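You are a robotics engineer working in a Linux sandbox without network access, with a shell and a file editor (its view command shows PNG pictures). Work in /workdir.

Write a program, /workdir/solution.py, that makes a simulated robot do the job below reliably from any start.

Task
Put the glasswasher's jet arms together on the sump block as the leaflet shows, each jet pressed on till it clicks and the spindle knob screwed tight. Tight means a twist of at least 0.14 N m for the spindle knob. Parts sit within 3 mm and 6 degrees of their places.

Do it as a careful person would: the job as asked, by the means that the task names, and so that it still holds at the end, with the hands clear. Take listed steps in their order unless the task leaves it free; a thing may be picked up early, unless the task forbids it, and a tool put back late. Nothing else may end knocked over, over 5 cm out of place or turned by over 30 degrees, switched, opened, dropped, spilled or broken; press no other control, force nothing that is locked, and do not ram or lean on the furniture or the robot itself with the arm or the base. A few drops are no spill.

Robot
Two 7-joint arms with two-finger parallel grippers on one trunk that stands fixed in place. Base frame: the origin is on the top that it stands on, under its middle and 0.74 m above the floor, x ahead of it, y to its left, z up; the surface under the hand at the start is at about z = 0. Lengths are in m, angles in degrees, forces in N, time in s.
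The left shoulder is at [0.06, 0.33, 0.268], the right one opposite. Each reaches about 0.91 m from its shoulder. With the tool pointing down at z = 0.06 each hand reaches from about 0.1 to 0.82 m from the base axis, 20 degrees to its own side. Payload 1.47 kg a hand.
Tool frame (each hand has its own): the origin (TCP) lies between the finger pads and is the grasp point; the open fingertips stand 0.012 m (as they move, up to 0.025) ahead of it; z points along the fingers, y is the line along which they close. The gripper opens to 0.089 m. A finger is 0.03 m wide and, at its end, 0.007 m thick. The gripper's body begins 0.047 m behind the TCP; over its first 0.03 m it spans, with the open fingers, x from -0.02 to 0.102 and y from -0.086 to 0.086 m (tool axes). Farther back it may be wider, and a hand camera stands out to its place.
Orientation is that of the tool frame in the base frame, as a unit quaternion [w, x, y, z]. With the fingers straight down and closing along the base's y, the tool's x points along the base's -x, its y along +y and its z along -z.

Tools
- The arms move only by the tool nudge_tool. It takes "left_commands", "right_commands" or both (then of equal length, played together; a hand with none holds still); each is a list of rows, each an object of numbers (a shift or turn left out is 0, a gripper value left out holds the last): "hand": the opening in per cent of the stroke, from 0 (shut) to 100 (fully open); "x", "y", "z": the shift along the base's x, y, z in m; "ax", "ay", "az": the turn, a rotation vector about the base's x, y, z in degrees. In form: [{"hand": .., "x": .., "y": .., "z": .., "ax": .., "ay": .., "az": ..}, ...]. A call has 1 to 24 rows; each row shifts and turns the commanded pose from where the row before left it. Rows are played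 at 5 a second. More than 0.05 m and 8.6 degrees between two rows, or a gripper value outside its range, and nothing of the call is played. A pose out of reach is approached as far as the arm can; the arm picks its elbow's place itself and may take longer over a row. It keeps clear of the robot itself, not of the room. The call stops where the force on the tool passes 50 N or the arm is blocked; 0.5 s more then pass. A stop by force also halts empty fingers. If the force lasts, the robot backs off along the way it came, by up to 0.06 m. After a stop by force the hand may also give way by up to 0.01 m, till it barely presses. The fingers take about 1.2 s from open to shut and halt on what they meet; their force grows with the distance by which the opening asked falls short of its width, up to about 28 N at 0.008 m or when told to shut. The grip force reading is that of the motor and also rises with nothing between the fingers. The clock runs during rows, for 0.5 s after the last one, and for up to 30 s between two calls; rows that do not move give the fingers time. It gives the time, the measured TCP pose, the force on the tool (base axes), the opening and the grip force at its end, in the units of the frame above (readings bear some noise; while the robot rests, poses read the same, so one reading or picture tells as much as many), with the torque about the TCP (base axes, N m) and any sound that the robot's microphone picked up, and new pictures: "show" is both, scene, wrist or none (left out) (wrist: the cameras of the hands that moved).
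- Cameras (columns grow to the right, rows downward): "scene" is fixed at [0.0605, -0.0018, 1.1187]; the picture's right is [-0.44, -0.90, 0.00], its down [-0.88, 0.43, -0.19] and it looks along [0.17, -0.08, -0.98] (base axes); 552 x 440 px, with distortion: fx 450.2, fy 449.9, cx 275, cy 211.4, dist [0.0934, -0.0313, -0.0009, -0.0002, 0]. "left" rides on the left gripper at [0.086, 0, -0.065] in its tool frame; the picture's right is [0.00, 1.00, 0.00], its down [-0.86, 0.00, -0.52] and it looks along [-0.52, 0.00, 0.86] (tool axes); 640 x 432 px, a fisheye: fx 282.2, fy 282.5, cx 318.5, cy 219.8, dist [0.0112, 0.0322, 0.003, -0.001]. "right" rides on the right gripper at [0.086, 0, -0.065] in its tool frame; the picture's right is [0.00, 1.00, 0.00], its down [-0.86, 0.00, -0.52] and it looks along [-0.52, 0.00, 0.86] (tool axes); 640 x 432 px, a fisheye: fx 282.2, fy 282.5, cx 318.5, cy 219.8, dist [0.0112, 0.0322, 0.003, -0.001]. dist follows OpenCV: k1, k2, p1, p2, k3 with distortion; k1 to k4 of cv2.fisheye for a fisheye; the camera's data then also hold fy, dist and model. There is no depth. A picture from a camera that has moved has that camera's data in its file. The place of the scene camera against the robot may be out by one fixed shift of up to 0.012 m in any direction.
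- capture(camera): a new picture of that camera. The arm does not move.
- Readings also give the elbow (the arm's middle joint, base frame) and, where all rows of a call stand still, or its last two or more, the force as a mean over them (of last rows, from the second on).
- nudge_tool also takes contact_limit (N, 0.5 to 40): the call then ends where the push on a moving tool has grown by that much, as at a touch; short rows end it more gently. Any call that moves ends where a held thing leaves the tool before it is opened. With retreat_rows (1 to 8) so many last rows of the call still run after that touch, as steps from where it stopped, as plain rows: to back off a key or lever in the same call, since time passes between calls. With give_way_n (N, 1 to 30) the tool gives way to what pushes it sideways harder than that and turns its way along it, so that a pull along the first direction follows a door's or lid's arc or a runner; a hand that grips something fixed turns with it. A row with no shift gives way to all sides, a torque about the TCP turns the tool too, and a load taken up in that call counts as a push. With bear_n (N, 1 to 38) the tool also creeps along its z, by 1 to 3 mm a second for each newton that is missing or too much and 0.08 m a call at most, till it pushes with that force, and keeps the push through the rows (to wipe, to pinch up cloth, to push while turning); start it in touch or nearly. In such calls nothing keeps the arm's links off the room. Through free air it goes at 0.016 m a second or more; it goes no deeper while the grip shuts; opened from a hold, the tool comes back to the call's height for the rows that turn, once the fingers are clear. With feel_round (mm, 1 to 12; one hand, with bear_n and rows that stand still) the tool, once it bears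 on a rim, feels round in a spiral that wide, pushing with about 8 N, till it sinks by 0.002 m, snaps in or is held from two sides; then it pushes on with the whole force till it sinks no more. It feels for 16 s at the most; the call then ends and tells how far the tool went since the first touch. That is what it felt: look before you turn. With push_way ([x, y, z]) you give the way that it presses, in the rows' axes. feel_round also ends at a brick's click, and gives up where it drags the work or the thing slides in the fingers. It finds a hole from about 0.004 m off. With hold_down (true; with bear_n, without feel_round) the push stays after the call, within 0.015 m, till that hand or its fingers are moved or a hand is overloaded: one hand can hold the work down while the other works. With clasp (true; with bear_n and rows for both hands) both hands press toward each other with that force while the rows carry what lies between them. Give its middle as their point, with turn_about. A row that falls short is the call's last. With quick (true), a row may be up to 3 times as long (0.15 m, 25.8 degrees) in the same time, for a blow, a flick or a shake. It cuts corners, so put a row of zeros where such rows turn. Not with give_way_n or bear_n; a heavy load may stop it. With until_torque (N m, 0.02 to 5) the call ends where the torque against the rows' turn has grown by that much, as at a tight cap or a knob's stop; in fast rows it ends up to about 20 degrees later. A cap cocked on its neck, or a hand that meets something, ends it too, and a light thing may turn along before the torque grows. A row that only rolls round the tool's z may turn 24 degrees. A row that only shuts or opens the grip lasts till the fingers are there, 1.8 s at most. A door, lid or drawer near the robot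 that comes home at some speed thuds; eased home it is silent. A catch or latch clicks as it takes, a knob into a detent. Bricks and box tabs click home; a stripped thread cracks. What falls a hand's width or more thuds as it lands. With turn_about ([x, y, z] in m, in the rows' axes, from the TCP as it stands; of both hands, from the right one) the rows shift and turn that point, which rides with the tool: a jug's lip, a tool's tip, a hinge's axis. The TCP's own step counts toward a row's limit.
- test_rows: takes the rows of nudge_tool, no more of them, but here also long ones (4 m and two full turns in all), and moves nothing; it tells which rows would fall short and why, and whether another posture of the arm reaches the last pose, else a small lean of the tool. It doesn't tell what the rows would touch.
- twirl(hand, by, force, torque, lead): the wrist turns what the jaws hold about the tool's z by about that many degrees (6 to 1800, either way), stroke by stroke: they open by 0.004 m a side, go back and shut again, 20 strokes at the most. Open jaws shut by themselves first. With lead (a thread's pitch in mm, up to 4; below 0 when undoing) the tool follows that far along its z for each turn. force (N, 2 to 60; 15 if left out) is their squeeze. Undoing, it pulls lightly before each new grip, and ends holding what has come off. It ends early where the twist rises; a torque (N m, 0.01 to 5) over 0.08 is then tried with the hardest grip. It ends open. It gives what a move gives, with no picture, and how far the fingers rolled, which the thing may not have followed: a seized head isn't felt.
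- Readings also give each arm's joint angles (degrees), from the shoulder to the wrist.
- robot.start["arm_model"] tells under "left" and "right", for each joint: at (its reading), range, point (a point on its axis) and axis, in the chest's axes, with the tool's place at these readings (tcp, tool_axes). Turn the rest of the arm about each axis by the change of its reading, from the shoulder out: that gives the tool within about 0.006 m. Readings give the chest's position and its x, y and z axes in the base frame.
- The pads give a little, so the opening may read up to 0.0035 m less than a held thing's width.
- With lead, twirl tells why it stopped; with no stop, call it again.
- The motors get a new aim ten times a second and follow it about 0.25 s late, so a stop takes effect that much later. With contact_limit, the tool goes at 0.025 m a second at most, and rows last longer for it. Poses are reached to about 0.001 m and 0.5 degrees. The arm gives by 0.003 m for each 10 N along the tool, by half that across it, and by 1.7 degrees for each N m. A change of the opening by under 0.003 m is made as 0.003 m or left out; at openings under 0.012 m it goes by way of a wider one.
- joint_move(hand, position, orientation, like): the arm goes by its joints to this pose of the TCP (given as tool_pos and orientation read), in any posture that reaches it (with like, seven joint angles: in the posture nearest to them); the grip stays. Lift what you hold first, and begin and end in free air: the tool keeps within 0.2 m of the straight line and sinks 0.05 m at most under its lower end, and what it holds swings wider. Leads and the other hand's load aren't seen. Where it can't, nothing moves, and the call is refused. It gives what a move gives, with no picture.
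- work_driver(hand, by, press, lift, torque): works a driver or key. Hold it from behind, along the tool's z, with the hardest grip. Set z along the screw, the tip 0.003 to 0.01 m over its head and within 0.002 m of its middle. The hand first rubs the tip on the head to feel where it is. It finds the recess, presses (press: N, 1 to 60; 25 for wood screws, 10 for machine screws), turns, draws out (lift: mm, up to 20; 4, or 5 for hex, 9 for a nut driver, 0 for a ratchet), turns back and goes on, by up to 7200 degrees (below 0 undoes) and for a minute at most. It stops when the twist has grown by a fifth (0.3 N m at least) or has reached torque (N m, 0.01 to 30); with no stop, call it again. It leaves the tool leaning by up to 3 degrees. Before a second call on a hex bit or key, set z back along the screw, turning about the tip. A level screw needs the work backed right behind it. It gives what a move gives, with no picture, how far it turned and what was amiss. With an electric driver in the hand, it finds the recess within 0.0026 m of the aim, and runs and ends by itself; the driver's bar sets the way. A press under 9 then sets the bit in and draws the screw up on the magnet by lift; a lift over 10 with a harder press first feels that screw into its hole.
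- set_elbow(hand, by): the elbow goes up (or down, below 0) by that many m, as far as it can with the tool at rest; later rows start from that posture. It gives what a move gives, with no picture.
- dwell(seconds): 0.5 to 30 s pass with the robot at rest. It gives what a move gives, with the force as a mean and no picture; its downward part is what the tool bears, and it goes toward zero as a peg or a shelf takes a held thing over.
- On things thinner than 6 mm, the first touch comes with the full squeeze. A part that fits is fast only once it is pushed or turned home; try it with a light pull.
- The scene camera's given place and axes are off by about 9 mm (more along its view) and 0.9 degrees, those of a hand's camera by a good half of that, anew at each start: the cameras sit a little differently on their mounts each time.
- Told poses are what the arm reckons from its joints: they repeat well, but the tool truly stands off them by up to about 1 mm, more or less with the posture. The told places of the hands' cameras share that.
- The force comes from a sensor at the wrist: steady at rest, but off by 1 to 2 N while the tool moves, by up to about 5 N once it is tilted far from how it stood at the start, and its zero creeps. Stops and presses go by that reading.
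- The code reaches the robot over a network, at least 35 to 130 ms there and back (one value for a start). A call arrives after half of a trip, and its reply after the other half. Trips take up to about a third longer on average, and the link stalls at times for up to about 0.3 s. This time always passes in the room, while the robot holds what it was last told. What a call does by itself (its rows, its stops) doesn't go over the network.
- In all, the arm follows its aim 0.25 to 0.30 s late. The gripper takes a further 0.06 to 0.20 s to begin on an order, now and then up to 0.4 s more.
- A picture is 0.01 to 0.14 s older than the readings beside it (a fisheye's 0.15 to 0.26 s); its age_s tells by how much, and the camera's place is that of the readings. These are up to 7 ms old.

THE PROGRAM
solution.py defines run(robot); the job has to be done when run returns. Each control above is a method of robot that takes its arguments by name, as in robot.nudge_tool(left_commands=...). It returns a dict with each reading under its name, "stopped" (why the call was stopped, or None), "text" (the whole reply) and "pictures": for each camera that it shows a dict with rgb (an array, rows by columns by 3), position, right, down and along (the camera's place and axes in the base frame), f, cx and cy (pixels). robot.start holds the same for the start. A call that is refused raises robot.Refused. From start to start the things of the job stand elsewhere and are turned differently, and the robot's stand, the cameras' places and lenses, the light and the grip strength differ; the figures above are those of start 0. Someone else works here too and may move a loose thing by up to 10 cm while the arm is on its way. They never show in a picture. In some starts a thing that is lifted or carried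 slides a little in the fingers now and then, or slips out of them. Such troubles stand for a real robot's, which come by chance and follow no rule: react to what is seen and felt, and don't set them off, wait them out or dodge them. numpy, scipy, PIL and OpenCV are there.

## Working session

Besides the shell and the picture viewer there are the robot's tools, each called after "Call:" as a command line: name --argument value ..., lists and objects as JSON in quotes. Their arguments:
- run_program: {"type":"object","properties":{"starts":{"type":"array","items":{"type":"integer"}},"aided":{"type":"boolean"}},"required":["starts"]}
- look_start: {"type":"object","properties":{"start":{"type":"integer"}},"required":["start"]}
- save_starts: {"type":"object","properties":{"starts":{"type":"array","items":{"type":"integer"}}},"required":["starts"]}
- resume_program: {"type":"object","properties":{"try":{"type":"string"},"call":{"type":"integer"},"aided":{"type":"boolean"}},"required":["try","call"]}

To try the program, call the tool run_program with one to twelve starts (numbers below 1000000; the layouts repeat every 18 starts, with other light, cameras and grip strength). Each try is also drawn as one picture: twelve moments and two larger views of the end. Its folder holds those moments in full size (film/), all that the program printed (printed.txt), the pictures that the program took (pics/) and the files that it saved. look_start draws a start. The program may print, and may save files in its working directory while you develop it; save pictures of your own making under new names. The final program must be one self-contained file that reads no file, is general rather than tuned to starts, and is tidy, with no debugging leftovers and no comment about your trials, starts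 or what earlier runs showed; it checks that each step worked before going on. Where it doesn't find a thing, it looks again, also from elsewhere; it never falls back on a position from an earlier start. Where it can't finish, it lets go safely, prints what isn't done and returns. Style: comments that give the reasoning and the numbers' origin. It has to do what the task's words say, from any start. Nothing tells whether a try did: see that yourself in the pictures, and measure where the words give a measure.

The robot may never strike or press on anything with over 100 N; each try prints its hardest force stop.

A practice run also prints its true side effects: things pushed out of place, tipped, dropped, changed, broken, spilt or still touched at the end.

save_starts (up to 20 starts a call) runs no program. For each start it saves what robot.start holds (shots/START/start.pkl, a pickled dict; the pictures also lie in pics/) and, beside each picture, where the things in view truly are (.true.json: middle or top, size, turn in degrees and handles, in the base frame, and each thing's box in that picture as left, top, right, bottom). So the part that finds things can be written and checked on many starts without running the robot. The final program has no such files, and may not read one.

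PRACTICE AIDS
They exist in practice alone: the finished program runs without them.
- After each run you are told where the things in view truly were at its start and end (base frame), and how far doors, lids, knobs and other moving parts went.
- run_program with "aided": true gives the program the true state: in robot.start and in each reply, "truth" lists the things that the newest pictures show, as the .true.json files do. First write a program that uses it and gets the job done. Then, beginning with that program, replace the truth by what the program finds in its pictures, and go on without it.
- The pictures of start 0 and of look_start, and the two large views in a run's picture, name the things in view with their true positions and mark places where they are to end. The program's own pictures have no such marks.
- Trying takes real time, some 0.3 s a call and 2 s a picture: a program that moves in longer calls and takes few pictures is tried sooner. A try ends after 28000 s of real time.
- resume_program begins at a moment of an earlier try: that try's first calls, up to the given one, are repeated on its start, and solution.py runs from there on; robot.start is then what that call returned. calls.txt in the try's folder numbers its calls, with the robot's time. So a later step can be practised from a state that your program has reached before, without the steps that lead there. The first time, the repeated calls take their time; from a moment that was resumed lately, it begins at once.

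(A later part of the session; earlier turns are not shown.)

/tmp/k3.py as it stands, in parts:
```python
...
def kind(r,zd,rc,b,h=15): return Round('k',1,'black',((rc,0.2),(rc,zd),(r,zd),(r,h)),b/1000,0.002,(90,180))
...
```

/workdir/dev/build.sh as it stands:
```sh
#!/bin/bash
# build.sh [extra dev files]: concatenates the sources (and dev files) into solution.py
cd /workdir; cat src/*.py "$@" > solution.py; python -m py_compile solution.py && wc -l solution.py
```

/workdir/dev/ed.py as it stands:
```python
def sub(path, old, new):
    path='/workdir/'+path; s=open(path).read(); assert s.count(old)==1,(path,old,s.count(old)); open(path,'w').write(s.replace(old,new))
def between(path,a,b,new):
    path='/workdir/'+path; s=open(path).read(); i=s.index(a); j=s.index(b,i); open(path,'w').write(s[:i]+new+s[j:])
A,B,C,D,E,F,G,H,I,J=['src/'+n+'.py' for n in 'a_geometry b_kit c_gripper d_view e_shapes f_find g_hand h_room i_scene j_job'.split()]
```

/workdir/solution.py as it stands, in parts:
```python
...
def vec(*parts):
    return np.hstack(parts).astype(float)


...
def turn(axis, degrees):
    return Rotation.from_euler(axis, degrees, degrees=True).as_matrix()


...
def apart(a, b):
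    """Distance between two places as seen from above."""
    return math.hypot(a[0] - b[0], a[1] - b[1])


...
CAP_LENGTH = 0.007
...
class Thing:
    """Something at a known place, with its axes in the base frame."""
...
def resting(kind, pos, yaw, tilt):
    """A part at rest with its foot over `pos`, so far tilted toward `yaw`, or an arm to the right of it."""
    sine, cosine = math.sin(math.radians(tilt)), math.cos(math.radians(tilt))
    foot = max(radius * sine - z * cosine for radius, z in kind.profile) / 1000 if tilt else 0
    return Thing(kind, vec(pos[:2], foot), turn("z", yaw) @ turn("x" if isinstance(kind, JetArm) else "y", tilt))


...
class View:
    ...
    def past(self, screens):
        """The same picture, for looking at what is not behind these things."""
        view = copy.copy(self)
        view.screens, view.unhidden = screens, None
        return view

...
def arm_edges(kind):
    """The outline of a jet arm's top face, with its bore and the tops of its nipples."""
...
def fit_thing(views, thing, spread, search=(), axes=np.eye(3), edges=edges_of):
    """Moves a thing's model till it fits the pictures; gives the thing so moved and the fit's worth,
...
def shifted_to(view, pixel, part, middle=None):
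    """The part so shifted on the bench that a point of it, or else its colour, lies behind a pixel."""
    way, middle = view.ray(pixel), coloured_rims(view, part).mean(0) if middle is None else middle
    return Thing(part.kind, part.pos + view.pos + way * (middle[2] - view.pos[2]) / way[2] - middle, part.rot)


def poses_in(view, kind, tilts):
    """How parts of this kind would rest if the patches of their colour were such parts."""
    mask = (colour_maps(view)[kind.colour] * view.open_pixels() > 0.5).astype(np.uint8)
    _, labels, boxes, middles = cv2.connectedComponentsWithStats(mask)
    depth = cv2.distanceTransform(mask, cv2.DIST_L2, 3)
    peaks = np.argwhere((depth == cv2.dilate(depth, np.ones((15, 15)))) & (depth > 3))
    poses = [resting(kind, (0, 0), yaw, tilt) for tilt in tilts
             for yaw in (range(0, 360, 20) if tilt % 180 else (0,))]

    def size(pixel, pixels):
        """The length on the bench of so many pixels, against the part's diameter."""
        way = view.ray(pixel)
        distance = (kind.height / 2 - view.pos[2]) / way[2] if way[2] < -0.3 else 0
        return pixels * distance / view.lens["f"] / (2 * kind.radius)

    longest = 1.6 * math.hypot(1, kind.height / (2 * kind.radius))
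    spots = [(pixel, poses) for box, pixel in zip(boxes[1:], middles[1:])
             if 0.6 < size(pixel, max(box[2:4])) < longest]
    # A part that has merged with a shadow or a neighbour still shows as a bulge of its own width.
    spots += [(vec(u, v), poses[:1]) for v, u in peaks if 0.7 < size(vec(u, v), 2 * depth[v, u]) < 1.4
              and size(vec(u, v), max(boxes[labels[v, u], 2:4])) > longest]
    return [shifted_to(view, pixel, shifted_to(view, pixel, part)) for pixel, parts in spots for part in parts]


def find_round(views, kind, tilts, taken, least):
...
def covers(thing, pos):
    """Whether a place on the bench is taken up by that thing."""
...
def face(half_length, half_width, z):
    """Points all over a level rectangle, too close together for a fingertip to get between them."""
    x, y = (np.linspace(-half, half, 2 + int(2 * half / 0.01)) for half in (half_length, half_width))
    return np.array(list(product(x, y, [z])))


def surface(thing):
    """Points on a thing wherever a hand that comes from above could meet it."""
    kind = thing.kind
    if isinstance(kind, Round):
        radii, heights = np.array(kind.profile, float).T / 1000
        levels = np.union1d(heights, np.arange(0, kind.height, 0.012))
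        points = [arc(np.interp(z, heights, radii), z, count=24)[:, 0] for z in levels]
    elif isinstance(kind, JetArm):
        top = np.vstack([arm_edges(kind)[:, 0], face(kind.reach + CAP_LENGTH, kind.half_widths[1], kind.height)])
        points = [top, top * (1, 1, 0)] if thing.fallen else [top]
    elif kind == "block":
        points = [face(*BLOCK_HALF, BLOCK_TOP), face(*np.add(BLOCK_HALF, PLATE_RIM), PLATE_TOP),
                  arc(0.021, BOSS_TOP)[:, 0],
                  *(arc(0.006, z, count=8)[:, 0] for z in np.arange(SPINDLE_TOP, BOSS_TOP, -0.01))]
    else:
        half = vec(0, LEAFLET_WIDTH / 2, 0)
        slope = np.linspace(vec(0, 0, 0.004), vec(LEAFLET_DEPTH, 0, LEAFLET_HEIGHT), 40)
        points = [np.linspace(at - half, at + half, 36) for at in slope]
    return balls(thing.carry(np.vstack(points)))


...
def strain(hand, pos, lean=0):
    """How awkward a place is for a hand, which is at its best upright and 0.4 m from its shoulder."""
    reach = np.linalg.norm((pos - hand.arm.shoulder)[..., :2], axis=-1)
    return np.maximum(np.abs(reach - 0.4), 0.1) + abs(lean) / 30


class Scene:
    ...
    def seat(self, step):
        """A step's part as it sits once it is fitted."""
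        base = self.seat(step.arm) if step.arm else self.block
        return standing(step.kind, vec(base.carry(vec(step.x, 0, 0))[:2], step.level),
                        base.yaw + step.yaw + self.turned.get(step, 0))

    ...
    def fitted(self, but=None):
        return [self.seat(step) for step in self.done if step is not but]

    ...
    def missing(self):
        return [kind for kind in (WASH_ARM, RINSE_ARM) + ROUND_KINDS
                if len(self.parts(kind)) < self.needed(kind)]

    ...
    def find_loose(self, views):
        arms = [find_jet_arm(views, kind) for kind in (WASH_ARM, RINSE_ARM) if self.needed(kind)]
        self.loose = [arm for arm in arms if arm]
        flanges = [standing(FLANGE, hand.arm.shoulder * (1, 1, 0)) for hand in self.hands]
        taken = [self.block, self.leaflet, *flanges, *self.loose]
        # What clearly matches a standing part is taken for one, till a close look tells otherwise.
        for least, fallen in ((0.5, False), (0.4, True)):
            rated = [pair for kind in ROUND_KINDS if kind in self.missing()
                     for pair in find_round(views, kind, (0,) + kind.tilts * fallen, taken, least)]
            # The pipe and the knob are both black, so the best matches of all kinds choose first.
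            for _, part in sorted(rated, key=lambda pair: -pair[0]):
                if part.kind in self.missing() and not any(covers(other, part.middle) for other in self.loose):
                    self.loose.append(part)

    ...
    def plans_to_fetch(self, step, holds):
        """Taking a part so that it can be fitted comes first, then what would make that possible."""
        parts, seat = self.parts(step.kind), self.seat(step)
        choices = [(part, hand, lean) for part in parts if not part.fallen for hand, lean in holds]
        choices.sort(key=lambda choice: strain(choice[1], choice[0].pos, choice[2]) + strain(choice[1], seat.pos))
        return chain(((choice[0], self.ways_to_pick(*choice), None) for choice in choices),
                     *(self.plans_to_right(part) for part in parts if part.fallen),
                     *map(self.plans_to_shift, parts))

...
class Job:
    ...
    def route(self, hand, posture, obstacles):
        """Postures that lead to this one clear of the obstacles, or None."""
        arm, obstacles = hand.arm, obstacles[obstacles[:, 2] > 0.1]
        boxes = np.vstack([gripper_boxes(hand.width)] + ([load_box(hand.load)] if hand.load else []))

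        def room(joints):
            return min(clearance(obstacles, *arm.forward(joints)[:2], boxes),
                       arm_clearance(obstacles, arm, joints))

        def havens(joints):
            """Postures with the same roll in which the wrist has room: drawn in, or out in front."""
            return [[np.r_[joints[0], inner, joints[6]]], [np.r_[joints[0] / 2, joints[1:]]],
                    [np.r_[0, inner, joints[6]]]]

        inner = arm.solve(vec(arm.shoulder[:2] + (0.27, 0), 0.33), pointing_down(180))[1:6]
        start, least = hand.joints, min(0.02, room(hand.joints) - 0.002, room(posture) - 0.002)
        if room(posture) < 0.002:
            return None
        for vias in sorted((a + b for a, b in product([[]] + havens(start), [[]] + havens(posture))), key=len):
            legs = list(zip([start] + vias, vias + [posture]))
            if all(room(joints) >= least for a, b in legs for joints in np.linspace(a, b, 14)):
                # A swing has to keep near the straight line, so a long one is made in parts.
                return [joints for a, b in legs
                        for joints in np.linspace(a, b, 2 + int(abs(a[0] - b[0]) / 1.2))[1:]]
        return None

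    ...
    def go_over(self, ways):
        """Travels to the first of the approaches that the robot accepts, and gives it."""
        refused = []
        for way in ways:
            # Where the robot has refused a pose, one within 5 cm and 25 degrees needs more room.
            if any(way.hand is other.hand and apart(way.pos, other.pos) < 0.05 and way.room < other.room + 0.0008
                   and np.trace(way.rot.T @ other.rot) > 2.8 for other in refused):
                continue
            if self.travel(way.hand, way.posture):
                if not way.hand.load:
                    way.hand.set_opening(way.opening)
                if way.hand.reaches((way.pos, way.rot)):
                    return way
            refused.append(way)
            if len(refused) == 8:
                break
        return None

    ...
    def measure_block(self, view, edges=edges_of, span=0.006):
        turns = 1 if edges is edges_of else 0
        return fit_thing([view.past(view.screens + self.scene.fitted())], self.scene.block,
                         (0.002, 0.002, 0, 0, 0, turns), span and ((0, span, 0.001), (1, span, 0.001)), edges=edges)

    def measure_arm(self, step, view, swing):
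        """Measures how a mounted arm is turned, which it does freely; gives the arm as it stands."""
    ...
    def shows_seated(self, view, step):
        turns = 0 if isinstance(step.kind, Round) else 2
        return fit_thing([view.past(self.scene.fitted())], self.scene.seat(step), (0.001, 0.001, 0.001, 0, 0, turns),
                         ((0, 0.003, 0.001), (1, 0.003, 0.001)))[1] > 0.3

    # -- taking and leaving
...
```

```bash
cd /workdir && python - <<'E'
exec(open('/workdir/dev/ed.py').read())
sub(B,'''    return Thing(kind, vec(pos[:2], foot), turn("z", yaw) @ turn("x" if isinstance(kind, JetArm) else "y", tilt))
''','''    axis = "x" if isinstance(kind, JetArm) else "y"
    return Thing(kind, vec(pos[:2], foot), turn("z", yaw) @ turn(axis, tilt))
''')
sub(F,'''    return [shifted_to(view, pixel, shifted_to(view, pixel, part)) for pixel, parts in spots for part in parts]
''','''    return [shifted_to(view, pixel, shifted_to(view, pixel, part))
            for pixel, parts in spots for part in parts]
''')
sub(H,'''        top = np.vstack([arm_edges(kind)[:, 0], face(kind.reach + CAP_LENGTH, kind.half_widths[1], kind.height)])
''','''        top = np.vstack([arm_edges(kind)[:, 0],
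                         face(kind.reach + CAP_LENGTH, kind.half_widths[1], kind.height)])
''')
sub(I,'''                if part.kind in self.missing() and not any(covers(other, part.middle) for other in self.loose):
''','''                if (part.kind in self.missing()
                        and not any(covers(other, part.middle) for other in self.loose)):
''')
sub(I,'''        choices.sort(key=lambda choice: strain(choice[1], choice[0].pos, choice[2]) + strain(choice[1], seat.pos))
''','''        choices.sort(key=lambda choice: strain(choice[1], choice[0].pos, choice[2])
                     + strain(choice[1], seat.pos))
''')
sub(J,'''        for vias in sorted((a + b for a, b in product([[]] + havens(start), [[]] + havens(posture))), key=len):
''','''        detours = (a + b for a, b in product([[]] + havens(start), [[]] + havens(posture)))
        for vias in sorted(detours, key=len):
''')
sub(J,'''            if any(way.hand is other.hand and apart(way.pos, other.pos) < 0.05 and way.room < other.room + 0.0008
                   and np.trace(way.rot.T @ other.rot) > 2.8 for other in refused):
''','''            if any(way.hand is other.hand and apart(way.pos, other.pos) < 0.05
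                   and np.trace(way.rot.T @ other.rot) > 2.8 and way.room < other.room + 0.0008
                   for other in refused):
''')
sub(J,'''                         (0.002, 0.002, 0, 0, 0, turns), span and ((0, span, 0.001), (1, span, 0.001)), edges=edges)
''','''                         (0.002, 0.002, 0, 0, 0, turns), span and ((0, span, 0.001), (1, span, 0.001)),
                         edges=edges)
''')
sub(J,'''        return fit_thing([view.past(self.scene.fitted())], self.scene.seat(step), (0.001, 0.001, 0.001, 0, 0, turns),
                         ((0, 0.003, 0.001), (1, 0.003, 0.001)))[1] > 0.3
''','''        return fit_thing([view.past(self.scene.fitted())], self.scene.seat(step),
                         (0.001, 0.001, 0.001, 0, 0, turns), ((0, 0.003, 0.001), (1, 0.003, 0.001)))[1] > 0.3
''')
E
dev/build.sh; awk 'length>110' solution.py | wc -l; python -c "import solution"; cp solution.py /workdir/dev/final_v1.py
```

```text
2248 solution.py
0
```

Call:
run_program --starts '[151,152,153,154,155,156,157,158,159,168]' --aided false

```text
start 151: the program ran to its end; ended at 1200 s after 932 calls; force stops 0; side effects: none; picture: runs/056_start151/film.png
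truly, at the start (base frame, m): filter middle [0.352, -0.478, 0.025], turned -101.0 degrees; overflow pipe middle [0.18, -0.236, 0.026], turned -118.0 degrees; slip ring middle [0.495, 0.308, 0.005], turned 54.0 degrees; slip ring middle [0.122, -0.137, 0.005], turned -172.0 degrees; wash arm middle [0.409, 0.28, 0.014], turned -82.0 degrees; spacer middle [0.379, -0.353, 0.011], turned 44.0 degrees; rinse arm middle [0.314, 0.28, 0.011], turned -83.0 degrees; blue jet middle [0.11, 0.125, 0.009], turned 131.0 degrees; blue jet middle [0.172, 0.121, 0.009], turned 129.0 degrees; blue jet middle [0.214, -0.023, 0.009], turned 75.0 degrees; blue jet middle [0.089, -0.046, 0.009], turned -125.0 degrees; blue jet middle [0.265, -0.014, 0.009], turned 66.0 degrees; blue jet middle [0.38, 0.072, 0.009], turned 155.0 degrees; red jet middle [0.188, -0.088, 0.009], turned 41.0 degrees; red jet middle [0.422, -0.209, 0.009], turned -31.0 degrees; spindle knob middle [0.444, -0.281, 0.008], turned 3.0 degrees
truly, at the end (base frame, m): filter middle [0.325, -0.236, 0.033], turned -12.0 degrees; overflow pipe middle [0.325, -0.1, 0.034], turned -78.0 degrees; slip ring middle [0.325, -0.167, 0.136], turned 166.0 degrees; wash arm middle [0.326, -0.168, 0.089], turned -90.0 degrees; spacer middle [0.325, -0.168, 0.106], turned 83.0 degrees; rinse arm middle [0.325, -0.168, 0.128], turned 1.0 degrees; blue jet middle [0.325, -0.288, 0.104], turned 163.0 degrees; blue jet middle [0.325, -0.252, 0.104], turned 139.0 degrees; blue jet middle [0.326, -0.12, 0.104], turned 101.0 degrees; blue jet middle [0.326, -0.048, 0.104], turned -4.0 degrees; blue jet middle [0.325, -0.216, 0.104], turned -23.0 degrees; blue jet middle [0.326, -0.084, 0.104], turned 107.0 degrees; red jet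 middle [0.225, -0.169, 0.14], turned -145.0 degrees; red jet middle [0.425, -0.167, 0.14], turned -60.0 degrees; spindle knob middle [0.325, -0.167, 0.149], turned 44.0 degrees
Trouble: the red jet does not click.
Trouble: the red jet has come off its nipple.
The jet arms are put together.

start 152: the program ran to its end; ended at 1154 s after 850 calls; force stops 0; side effects: none; picture: runs/056_start152/film.png
truly, at the start (base frame, m): filter middle [0.39, -0.383, 0.025], turned 60.0 degrees; overflow pipe middle [0.304, -0.361, 0.026], turned -154.0 degrees; slip ring middle [0.259, 0.234, 0.005], turned 123.0 degrees; slip ring middle [0.355, 0.115, 0.005], turned 8.0 degrees; wash arm middle [0.559, 0.322, 0.014], turned 28.0 degrees; spacer middle [0.117, -0.407, 0.011], turned 76.0 degrees; rinse arm middle [0.352, 0.289, 0.011], turned -90.0 degrees; blue jet middle [0.182, -0.321, 0.009], turned -144.0 degrees; blue jet middle [0.183, -0.133, 0.009], turned 40.0 degrees; blue jet middle [0.041, -0.079, 0.009], turned -115.0 degrees; blue jet middle [0.427, -0.118, 0.009], turned -81.0 degrees; blue jet middle [0.284, 0.345, 0.009], turned 106.0 degrees; blue jet middle [0.344, -0.007, 0.009], turned -152.0 degrees; red jet middle [0.289, -0.413, 0.009], turned 94.0 degrees; red jet middle [0.318, -0.317, 0.009], turned 24.0 degrees; spindle knob middle [0.286, -0.488, 0.008], turned 26.0 degrees
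truly, at the end (base frame, m): filter middle [0.324, -0.236, 0.033], turned 131.0 degrees; overflow pipe middle [0.322, -0.1, 0.034], turned 157.0 degrees; slip ring middle [0.323, -0.169, 0.136], turned 133.0 degrees; wash arm middle [0.323, -0.169, 0.089], turned -90.0 degrees; spacer middle [0.323, -0.168, 0.106], turned 109.0 degrees; rinse arm middle [0.322, -0.168, 0.128], turned 0.0 degrees; blue jet middle [0.323, -0.085, 0.104], turned 50.0 degrees; blue jet middle [0.322, -0.253, 0.104], turned 69.0 degrees; blue jet middle [0.322, -0.289, 0.104], turned -5.0 degrees; blue jet middle [0.322, -0.217, 0.104], turned -43.0 degrees; blue jet middle [0.323, -0.049, 0.104], turned 15.0 degrees; blue jet middle [0.323, -0.121, 0.104], turned -155.0 degrees; red jet middle [0.222, -0.169, 0.14], turned 115.0 degrees; red jet middle [0.422, -0.168, 0.14], turned -46.0 degrees; spindle knob middle [0.323, -0.168, 0.149], turned 91.0 degrees
Trouble: the fingers did not close on the slip ring as they should.
The jet arms are put together.

start 153: the program ran to its end; ended at 1024 s after 723 calls; force stops 0; side effects: none; picture: runs/056_start153/film.png
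truly, at the start (base frame, m): filter middle [0.115, -0.121, 0.025], turned -20.0 degrees; overflow pipe middle [0.45, -0.294, 0.026], turned -34.0 degrees; slip ring middle [0.236, 0.33, 0.005], turned 90.0 degrees; slip ring middle [0.579, 0.12, 0.005], turned 122.0 degrees; wash arm middle [0.405, 0.267, 0.014], turned -90.0 degrees; spacer middle [0.349, -0.463, 0.011], turned 75.0 degrees; rinse arm middle [0.328, 0.246, 0.011], turned -79.0 degrees; blue jet middle [0.46, -0.129, 0.009], turned 2.0 degrees; blue jet middle [0.471, -0.18, 0.009], turned 110.0 degrees; blue jet middle [0.229, 0.091, 0.009], turned -160.0 degrees; blue jet middle [0.461, 0.326, 0.009], turned 19.0 degrees; blue jet middle [0.296, 0.01, 0.009], turned 63.0 degrees; blue jet middle [0.202, -0.145, 0.009], turned -146.0 degrees; red jet middle [0.187, -0.425, 0.009], turned 179.0 degrees; red jet middle [0.279, -0.333, 0.009], turned 157.0 degrees; spindle knob middle [0.285, -0.409, 0.008], turned -100.0 degrees
truly, at the end (base frame, m): filter middle [0.323, -0.234, 0.033], turned -146.0 degrees; overflow pipe middle [0.318, -0.098, 0.034], turned -91.0 degrees; slip ring middle [0.32, -0.166, 0.136], turned 6.0 degrees; wash arm middle [0.321, -0.167, 0.089], turned -90.0 degrees; spacer middle [0.321, -0.167, 0.106], turned 125.0 degrees; rinse arm middle [0.321, -0.167, 0.128], turned 0.0 degrees; blue jet middle [0.32, -0.215, 0.104], turned 30.0 degrees; blue jet middle [0.321, -0.119, 0.104], turned 159.0 degrees; blue jet middle [0.32, -0.251, 0.104], turned -140.0 degrees; blue jet middle [0.321, -0.083, 0.104], turned -73.0 degrees; blue jet middle [0.32, -0.287, 0.104], turned 80.0 degrees; blue jet middle [0.321, -0.047, 0.104], turned -166.0 degrees; red jet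 middle [0.221, -0.166, 0.14], turned -142.0 degrees; red jet middle [0.421, -0.167, 0.14], turned -134.0 degrees; spindle knob middle [0.321, -0.167, 0.149], turned -42.0 degrees
Trouble: the blue jet has slid in the fingers.
The jet arms are put together.

start 154: the program ran to its end; ended at 1327 s after 930 calls; force stops 0; side effects: none; picture: runs/056_start154/film.png
truly, at the start (base frame, m): filter middle [0.246, -0.439, 0.025], turned -92.0 degrees; overflow pipe middle [0.387, -0.375, 0.026], turned -2.0 degrees; slip ring middle [0.132, 0.019, 0.005], turned -93.0 degrees; slip ring middle [0.11, 0.222, 0.005], turned 21.0 degrees; wash arm middle [0.414, 0.336, 0.014], turned -86.0 degrees; spacer middle [0.18, -0.561, 0.011], turned -82.0 degrees; rinse arm middle [0.226, 0.294, 0.011], turned -92.0 degrees; blue jet middle [0.32, 0.031, 0.009], turned 112.0 degrees; blue jet middle [0.346, 0.155, 0.009], turned -26.0 degrees; blue jet middle [0.327, -0.242, 0.009], turned -24.0 degrees; blue jet middle [0.22, 0.021, 0.009], turned 86.0 degrees; blue jet middle [0.061, -0.167, 0.009], turned 66.0 degrees; blue jet middle [0.352, -0.062, 0.009], turned 5.0 degrees; red jet middle [0.115, -0.125, 0.009], turned -140.0 degrees; red jet middle [0.233, -0.516, 0.009], turned 107.0 degrees; spindle knob middle [0.169, -0.444, 0.008], turned 127.0 degrees
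truly, at the end (base frame, m): filter middle [0.225, -0.236, 0.033], turned -101.0 degrees; overflow pipe middle [0.226, -0.1, 0.034], turned -51.0 degrees; slip ring middle [0.225, -0.167, 0.136], turned 11.0 degrees; wash arm middle [0.225, -0.168, 0.089], turned -89.0 degrees; spacer middle [0.225, -0.167, 0.106], turned 28.0 degrees; rinse arm middle [0.225, -0.168, 0.128], turned -180.0 degrees; blue jet middle [0.226, -0.216, 0.104], turned 141.0 degrees; blue jet middle [0.224, -0.084, 0.104], turned 143.0 degrees; blue jet middle [0.224, -0.048, 0.104], turned 47.0 degrees; blue jet middle [0.227, -0.288, 0.104], turned 80.0 degrees; blue jet middle [0.225, -0.12, 0.104], turned 100.0 degrees; blue jet middle [0.226, -0.252, 0.104], turned 35.0 degrees; red jet middle [0.325, -0.168, 0.14], turned 63.0 degrees; red jet middle [0.125, -0.168, 0.14], turned -24.0 degrees; spindle knob middle [0.225, -0.167, 0.149], turned -152.0 degrees
Trouble: the blue jet cannot be brought to its seat.
Trouble: the fingers did not close on the blue jet as they should.
Trouble: the blue jet cannot be brought to its seat.
The jet arms are put together.

start 155: the program ran to its end; ended at 1082 s after 786 calls; force stops 0; side effects: none; picture: runs/056_start155/film.png
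truly, at the start (base frame, m): filter middle [0.33, -0.358, 0.025], turned -146.0 degrees; overflow pipe middle [0.204, -0.067, 0.026], turned 55.0 degrees; slip ring middle [0.279, 0.08, 0.005], turned 136.0 degrees; slip ring middle [0.46, 0.351, 0.005], turned -114.0 degrees; wash arm middle [0.394, 0.273, 0.014], turned -89.0 degrees; spacer middle [0.154, -0.388, 0.011], turned 96.0 degrees; rinse arm middle [0.335, 0.257, 0.011], turned -90.0 degrees; blue jet middle [0.383, 0.007, 0.009], turned 0.0 degrees; blue jet middle [0.523, 0.147, 0.009], turned -172.0 degrees; blue jet middle [0.237, -0.317, 0.009], turned -1.0 degrees; blue jet middle [0.169, 0.302, 0.009], turned -99.0 degrees; blue jet middle [0.167, -0.223, 0.009], turned 48.0 degrees; blue jet middle [0.182, 0.218, 0.009], turned 64.0 degrees; red jet middle [0.275, -0.569, 0.009], turned -152.0 degrees; red jet middle [0.346, -0.429, 0.009], turned 0.0 degrees; spindle knob middle [0.291, -0.479, 0.008], turned 47.0 degrees
truly, at the end (base frame, m): filter middle [0.326, -0.235, 0.033], turned -77.0 degrees; overflow pipe middle [0.326, -0.1, 0.034], turned -65.0 degrees; slip ring middle [0.325, -0.168, 0.136], turned -156.0 degrees; wash arm middle [0.325, -0.168, 0.089], turned -90.0 degrees; spacer middle [0.325, -0.167, 0.106], turned 108.0 degrees; rinse arm middle [0.325, -0.168, 0.128], turned 0.0 degrees; blue jet middle [0.325, -0.216, 0.104], turned 9.0 degrees; blue jet middle [0.325, -0.252, 0.104], turned 115.0 degrees; blue jet middle [0.325, -0.12, 0.104], turned -87.0 degrees; blue jet middle [0.325, -0.288, 0.104], turned -180.0 degrees; blue jet middle [0.325, -0.048, 0.104], turned -48.0 degrees; blue jet middle [0.325, -0.084, 0.104], turned 151.0 degrees; red jet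 middle [0.225, -0.168, 0.14], turned -103.0 degrees; red jet middle [0.425, -0.167, 0.14], turned 19.0 degrees; spindle knob middle [0.325, -0.167, 0.149], turned 111.0 degrees
Trouble: the slip ring is no longer between the fingers.
The jet arms are put together.

start 156: the program ran to its end; ended at 1045 s after 779 calls; force stops 0; side effects: none; picture: runs/056_start156/film.png
truly, at the start (base frame, m): filter middle [0.378, -0.339, 0.025], turned -173.0 degrees; overflow pipe middle [0.23, -0.439, 0.026], turned -180.0 degrees; slip ring middle [0.163, 0.138, 0.005], turned 97.0 degrees; slip ring middle [0.244, 0.124, 0.005], turned -125.0 degrees; wash arm middle [0.397, 0.236, 0.014], turned -87.0 degrees; spacer middle [0.433, -0.45, 0.011], turned -131.0 degrees; rinse arm middle [0.32, 0.302, 0.011], turned -84.0 degrees; blue jet middle [0.205, -0.112, 0.009], turned -106.0 degrees; blue jet middle [0.149, -0.026, 0.009], turned 178.0 degrees; blue jet middle [0.408, -0.014, 0.009], turned 162.0 degrees; blue jet middle [0.209, 0.027, 0.009], turned 19.0 degrees; blue jet middle [0.459, 0.384, 0.009], turned 113.0 degrees; blue jet middle [0.437, -0.205, 0.009], turned 0.0 degrees; red jet middle [0.157, -0.135, 0.009], turned -60.0 degrees; red jet middle [0.236, -0.172, 0.009], turned -47.0 degrees; spindle knob middle [0.156, -0.277, 0.008], turned 70.0 degrees
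truly, at the end (base frame, m): filter middle [0.324, -0.236, 0.033], turned -113.0 degrees; overflow pipe middle [0.324, -0.099, 0.034], turned -110.0 degrees; slip ring middle [0.324, -0.168, 0.136], turned 26.0 degrees; wash arm middle [0.325, -0.168, 0.089], turned -90.0 degrees; spacer middle [0.325, -0.168, 0.106], turned -76.0 degrees; rinse arm middle [0.325, -0.168, 0.128], turned 0.0 degrees; blue jet middle [0.325, -0.048, 0.104], turned -124.0 degrees; blue jet middle [0.326, -0.288, 0.104], turned -161.0 degrees; blue jet middle [0.325, -0.216, 0.104], turned -149.0 degrees; blue jet middle [0.325, -0.252, 0.104], turned 38.0 degrees; blue jet middle [0.325, -0.084, 0.104], turned 14.0 degrees; blue jet middle [0.325, -0.12, 0.104], turned 120.0 degrees; red jet middle [0.225, -0.168, 0.14], turned 152.0 degrees; red jet middle [0.425, -0.168, 0.14], turned -82.0 degrees; spindle knob middle [0.325, -0.167, 0.149], turned -10.0 degrees
Trouble: the spindle is not where it was.
The jet arms are put together.

start 157: the program ran to its end; ended at 951 s after 661 calls; force stops 0; side effects: none; picture: runs/056_start157/film.png
truly, at the start (base frame, m): filter middle [0.376, -0.566, 0.025], turned -16.0 degrees; overflow pipe middle [0.381, -0.645, 0.026], turned -24.0 degrees; slip ring middle [0.179, -0.122, 0.005], turned -157.0 degrees; slip ring middle [0.245, -0.091, 0.005], turned 36.0 degrees; wash arm middle [0.473, 0.183, 0.014], turned 73.0 degrees; spacer middle [0.307, -0.623, 0.011], turned -100.0 degrees; rinse arm middle [0.243, 0.081, 0.011], turned 82.0 degrees; blue jet middle [0.304, -0.038, 0.009], turned 171.0 degrees; blue jet middle [0.346, -0.134, 0.009], turned 53.0 degrees; blue jet middle [0.397,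 -0.327, 0.009], turned -149.0 degrees; blue jet middle [0.154, -0.296, 0.009], turned 111.0 degrees; blue jet middle [0.368, 0.137, 0.009], turned 161.0 degrees; blue jet middle [0.326, 0.042, 0.009], turned 134.0 degrees; red jet middle [0.247, -0.166, 0.009], turned 141.0 degrees; red jet middle [0.2, -0.479, 0.009], turned -100.0 degrees; spindle knob middle [0.103, -0.455, 0.008], turned -95.0 degrees
truly, at the end (base frame, m): filter middle [0.275, -0.385, 0.033], turned 85.0 degrees; slip ring middle [0.275, -0.317, 0.136], turned 138.0 degrees; wash arm middle [0.275, -0.318, 0.089], turned 91.0 degrees; spacer middle [0.275, -0.318, 0.106], turned -53.0 degrees; rinse arm middle [0.275, -0.317, 0.128], turned 0.0 degrees; blue jet middle [0.275, -0.27, 0.104], turned -149.0 degrees; blue jet middle [0.274, -0.234, 0.104], turned 112.0 degrees; blue jet middle [0.276, -0.402, 0.104], turned 118.0 degrees; blue jet middle [0.274, -0.198, 0.104], turned -102.0 degrees; blue jet middle [0.276, -0.438, 0.104], turned 16.0 degrees; blue jet middle [0.276, -0.366, 0.104], turned -5.0 degrees; red jet middle [0.375, -0.316, 0.14], turned 126.0 degrees; spindle knob middle [0.275, -0.317, 0.149], turned -72.0 degrees; sump block middle [0.275, -0.317, 0.078], turned -90.0 degrees
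The jet arms are put together.

start 158: the program ran to its end; ended at 1181 s after 992 calls; force stops 0; side effects: sa red1 on the floor; picture: runs/056_start158/film.png
truly, at the start (base frame, m): filter middle [0.364, -0.46, 0.025], turned -147.0 degrees; overflow pipe middle [0.421, -0.168, 0.026], turned 153.0 degrees; slip ring middle [0.296, 0.141, 0.005], turned 54.0 degrees; slip ring middle [0.294, -0.022, 0.005], turned -89.0 degrees; wash arm middle [0.476, 0.311, 0.014], turned 114.0 degrees; spacer middle [0.252, -0.35, 0.011], turned -120.0 degrees; rinse arm middle [0.205, 0.278, 0.011], turned -85.0 degrees; blue jet middle [0.122, -0.146, 0.009], turned -5.0 degrees; blue jet middle [0.409, 0.001, 0.009], turned 179.0 degrees; blue jet middle [0.427, -0.262, 0.009], turned 17.0 degrees; blue jet middle [0.412, 0.148, 0.009], turned 78.0 degrees; blue jet middle [0.212, -0.255, 0.009], turned 72.0 degrees; blue jet middle [0.442, 0.069, 0.009], turned 67.0 degrees; red jet middle [0.287, -0.544, 0.009], turned -62.0 degrees; red jet middle [0.231, -0.063, 0.009], turned 99.0 degrees; spindle knob middle [0.39, -0.323, 0.008], turned 33.0 degrees
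truly, at the end (base frame, m): filter middle [0.325, -0.235, 0.033], turned -67.0 degrees; overflow pipe middle [0.325, -0.1, 0.034], turned 73.0 degrees; slip ring middle [0.296, 0.141, 0.005], turned 54.0 degrees; wash arm middle [0.326, -0.168, 0.089], turned 89.0 degrees; spacer middle [0.325, -0.167, 0.106], turned -90.0 degrees; rinse arm middle [0.325, -0.167, 0.128], turned 0.0 degrees; blue jet middle [0.322, -0.288, 0.104], turned 15.0 degrees; blue jet middle [0.324, -0.216, 0.104], turned -125.0 degrees; blue jet middle [0.327, -0.12, 0.104], turned 81.0 degrees; blue jet middle [0.328, -0.084, 0.104], turned 17.0 degrees; blue jet middle [0.329, -0.048, 0.104], turned -79.0 degrees; blue jet middle [0.323, -0.252, 0.104], turned 105.0 degrees; red jet middle [0.425, -0.168, 0.14], turned -22.0 degrees; spindle knob middle [0.39, -0.323, 0.008], turned 33.0 degrees
Trouble: the red jet does not click.
Trouble: the red jet does not click.
Trouble: the red jet does not click.
Trouble: the red jet does not click.
Trouble: the red jet does not click.
Trouble: the red jet does not click.
Not done: fit the red jet, fit the slip ring, fit the spindle knob, square the wash arm, square the rinse arm.

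start 159: the program ran to its end; ended at 1190 s after 847 calls; force stops 0; side effects: none; picture: runs/056_start159/film.png
truly, at the start (base frame, m): filter middle [0.131, -0.135, 0.025], turned -115.0 degrees; overflow pipe middle [0.323, -0.37, 0.026], turned -48.0 degrees; slip ring middle [0.306, 0.042, 0.005], turned 174.0 degrees; slip ring middle [0.292, 0.121, 0.005], turned 78.0 degrees; wash arm middle [0.441, 0.308, 0.014], turned -71.0 degrees; spacer middle [0.171, -0.288, 0.011], turned 92.0 degrees; rinse arm middle [0.148, 0.085, 0.011], turned -76.0 degrees; blue jet middle [0.253, 0.192, 0.009], turned -42.0 degrees; blue jet middle [0.247, 0.015, 0.009], turned -69.0 degrees; blue jet middle [0.309, -0.023, 0.009], turned 144.0 degrees; blue jet middle [0.359, 0.058, 0.009], turned 96.0 degrees; blue jet middle [0.411, 0.092, 0.009], turned -23.0 degrees; blue jet middle [0.158, -0.207, 0.009], turned 20.0 degrees; red jet middle [0.373, -0.203, 0.009], turned -102.0 degrees; red jet middle [0.215, -0.344, 0.009], turned 63.0 degrees; spindle knob middle [0.293, -0.532, 0.008], turned -102.0 degrees
truly, at the end (base frame, m): filter middle [0.275, -0.235, 0.033], turned 155.0 degrees; overflow pipe middle [0.275, -0.1, 0.034], turned -99.0 degrees; slip ring middle [0.275, -0.168, 0.136], turned 26.0 degrees; wash arm middle [0.275, -0.168, 0.089], turned -90.0 degrees; spacer middle [0.275, -0.168, 0.106], turned -48.0 degrees; rinse arm middle [0.275, -0.168, 0.128], turned 180.0 degrees; blue jet middle [0.276, -0.288, 0.104], turned -22.0 degrees; blue jet middle [0.276, -0.252, 0.104], turned -88.0 degrees; blue jet middle [0.275, -0.084, 0.104], turned 118.0 degrees; blue jet middle [0.276, -0.216, 0.104], turned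 137.0 degrees; blue jet middle [0.275, -0.12, 0.104], turned -51.0 degrees; blue jet middle [0.274, -0.048, 0.104], turned -129.0 degrees; red jet middle [0.375, -0.168, 0.14], turned -115.0 degrees; red jet middle [0.175, -0.168, 0.14], turned -42.0 degrees; spindle knob middle [0.275, -0.168, 0.149], turned -23.0 degrees
Trouble: the red jet is no longer between the fingers.
Trouble: the rinse arm is no longer between the fingers.
The jet arms are put together.

start 168: the program ran to its end; ended at 965 s after 739 calls; force stops 0; side effects: none; picture: runs/056_start168/film.png
truly, at the start (base frame, m): filter middle [0.53, -0.538, 0.025], turned -137.0 degrees; overflow pipe middle [0.217, -0.581, 0.026], turned -107.0 degrees; slip ring middle [0.277, 0.034, 0.005], turned 43.0 degrees; slip ring middle [0.212, 0.154, 0.005], turned 19.0 degrees; wash arm middle [0.42, 0.312, 0.014], turned 79.0 degrees; spacer middle [0.303, -0.378, 0.011], turned 36.0 degrees; rinse arm middle [0.336, 0.248, 0.011], turned -91.0 degrees; blue jet middle [0.443, -0.188, 0.009], turned -161.0 degrees; blue jet middle [0.45, 0.056, 0.009], turned -10.0 degrees; blue jet middle [0.229, -0.027, 0.009], turned -7.0 degrees; blue jet middle [0.174, -0.07, 0.009], turned -142.0 degrees; blue jet middle [0.442, -0.059, 0.009], turned 135.0 degrees; blue jet middle [0.159, 0.065, 0.009], turned 164.0 degrees; red jet middle [0.431, -0.348, 0.009], turned -77.0 degrees; red jet middle [0.125, -0.266, 0.009], turned -145.0 degrees; spindle knob middle [0.522, -0.438, 0.008], turned 125.0 degrees
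truly, at the end (base frame, m): filter middle [0.323, -0.285, 0.033], turned -64.0 degrees; overflow pipe middle [0.325, -0.15, 0.034], turned -107.0 degrees; slip ring middle [0.324, -0.218, 0.136], turned -37.0 degrees; wash arm middle [0.325, -0.218, 0.089], turned -90.0 degrees; spacer middle [0.325, -0.217, 0.106], turned -171.0 degrees; rinse arm middle [0.324, -0.217, 0.128], turned 0.0 degrees; blue jet middle [0.324, -0.266, 0.104], turned -89.0 degrees; blue jet middle [0.325, -0.098, 0.104], turned -61.0 degrees; blue jet middle [0.324, -0.302, 0.104], turned 22.0 degrees; blue jet middle [0.324, -0.338, 0.104], turned -114.0 degrees; blue jet middle [0.325, -0.17, 0.104], turned -174.0 degrees; blue jet middle [0.325, -0.134, 0.104], turned 176.0 degrees; red jet middle [0.424, -0.218, 0.14], turned -79.0 degrees; red jet middle [0.224, -0.217, 0.14], turned 80.0 degrees; spindle knob middle [0.325, -0.217, 0.149], turned 156.0 degrees
Trouble: the fingers did not close on the red jet as they should.
The jet arms are put together.
```

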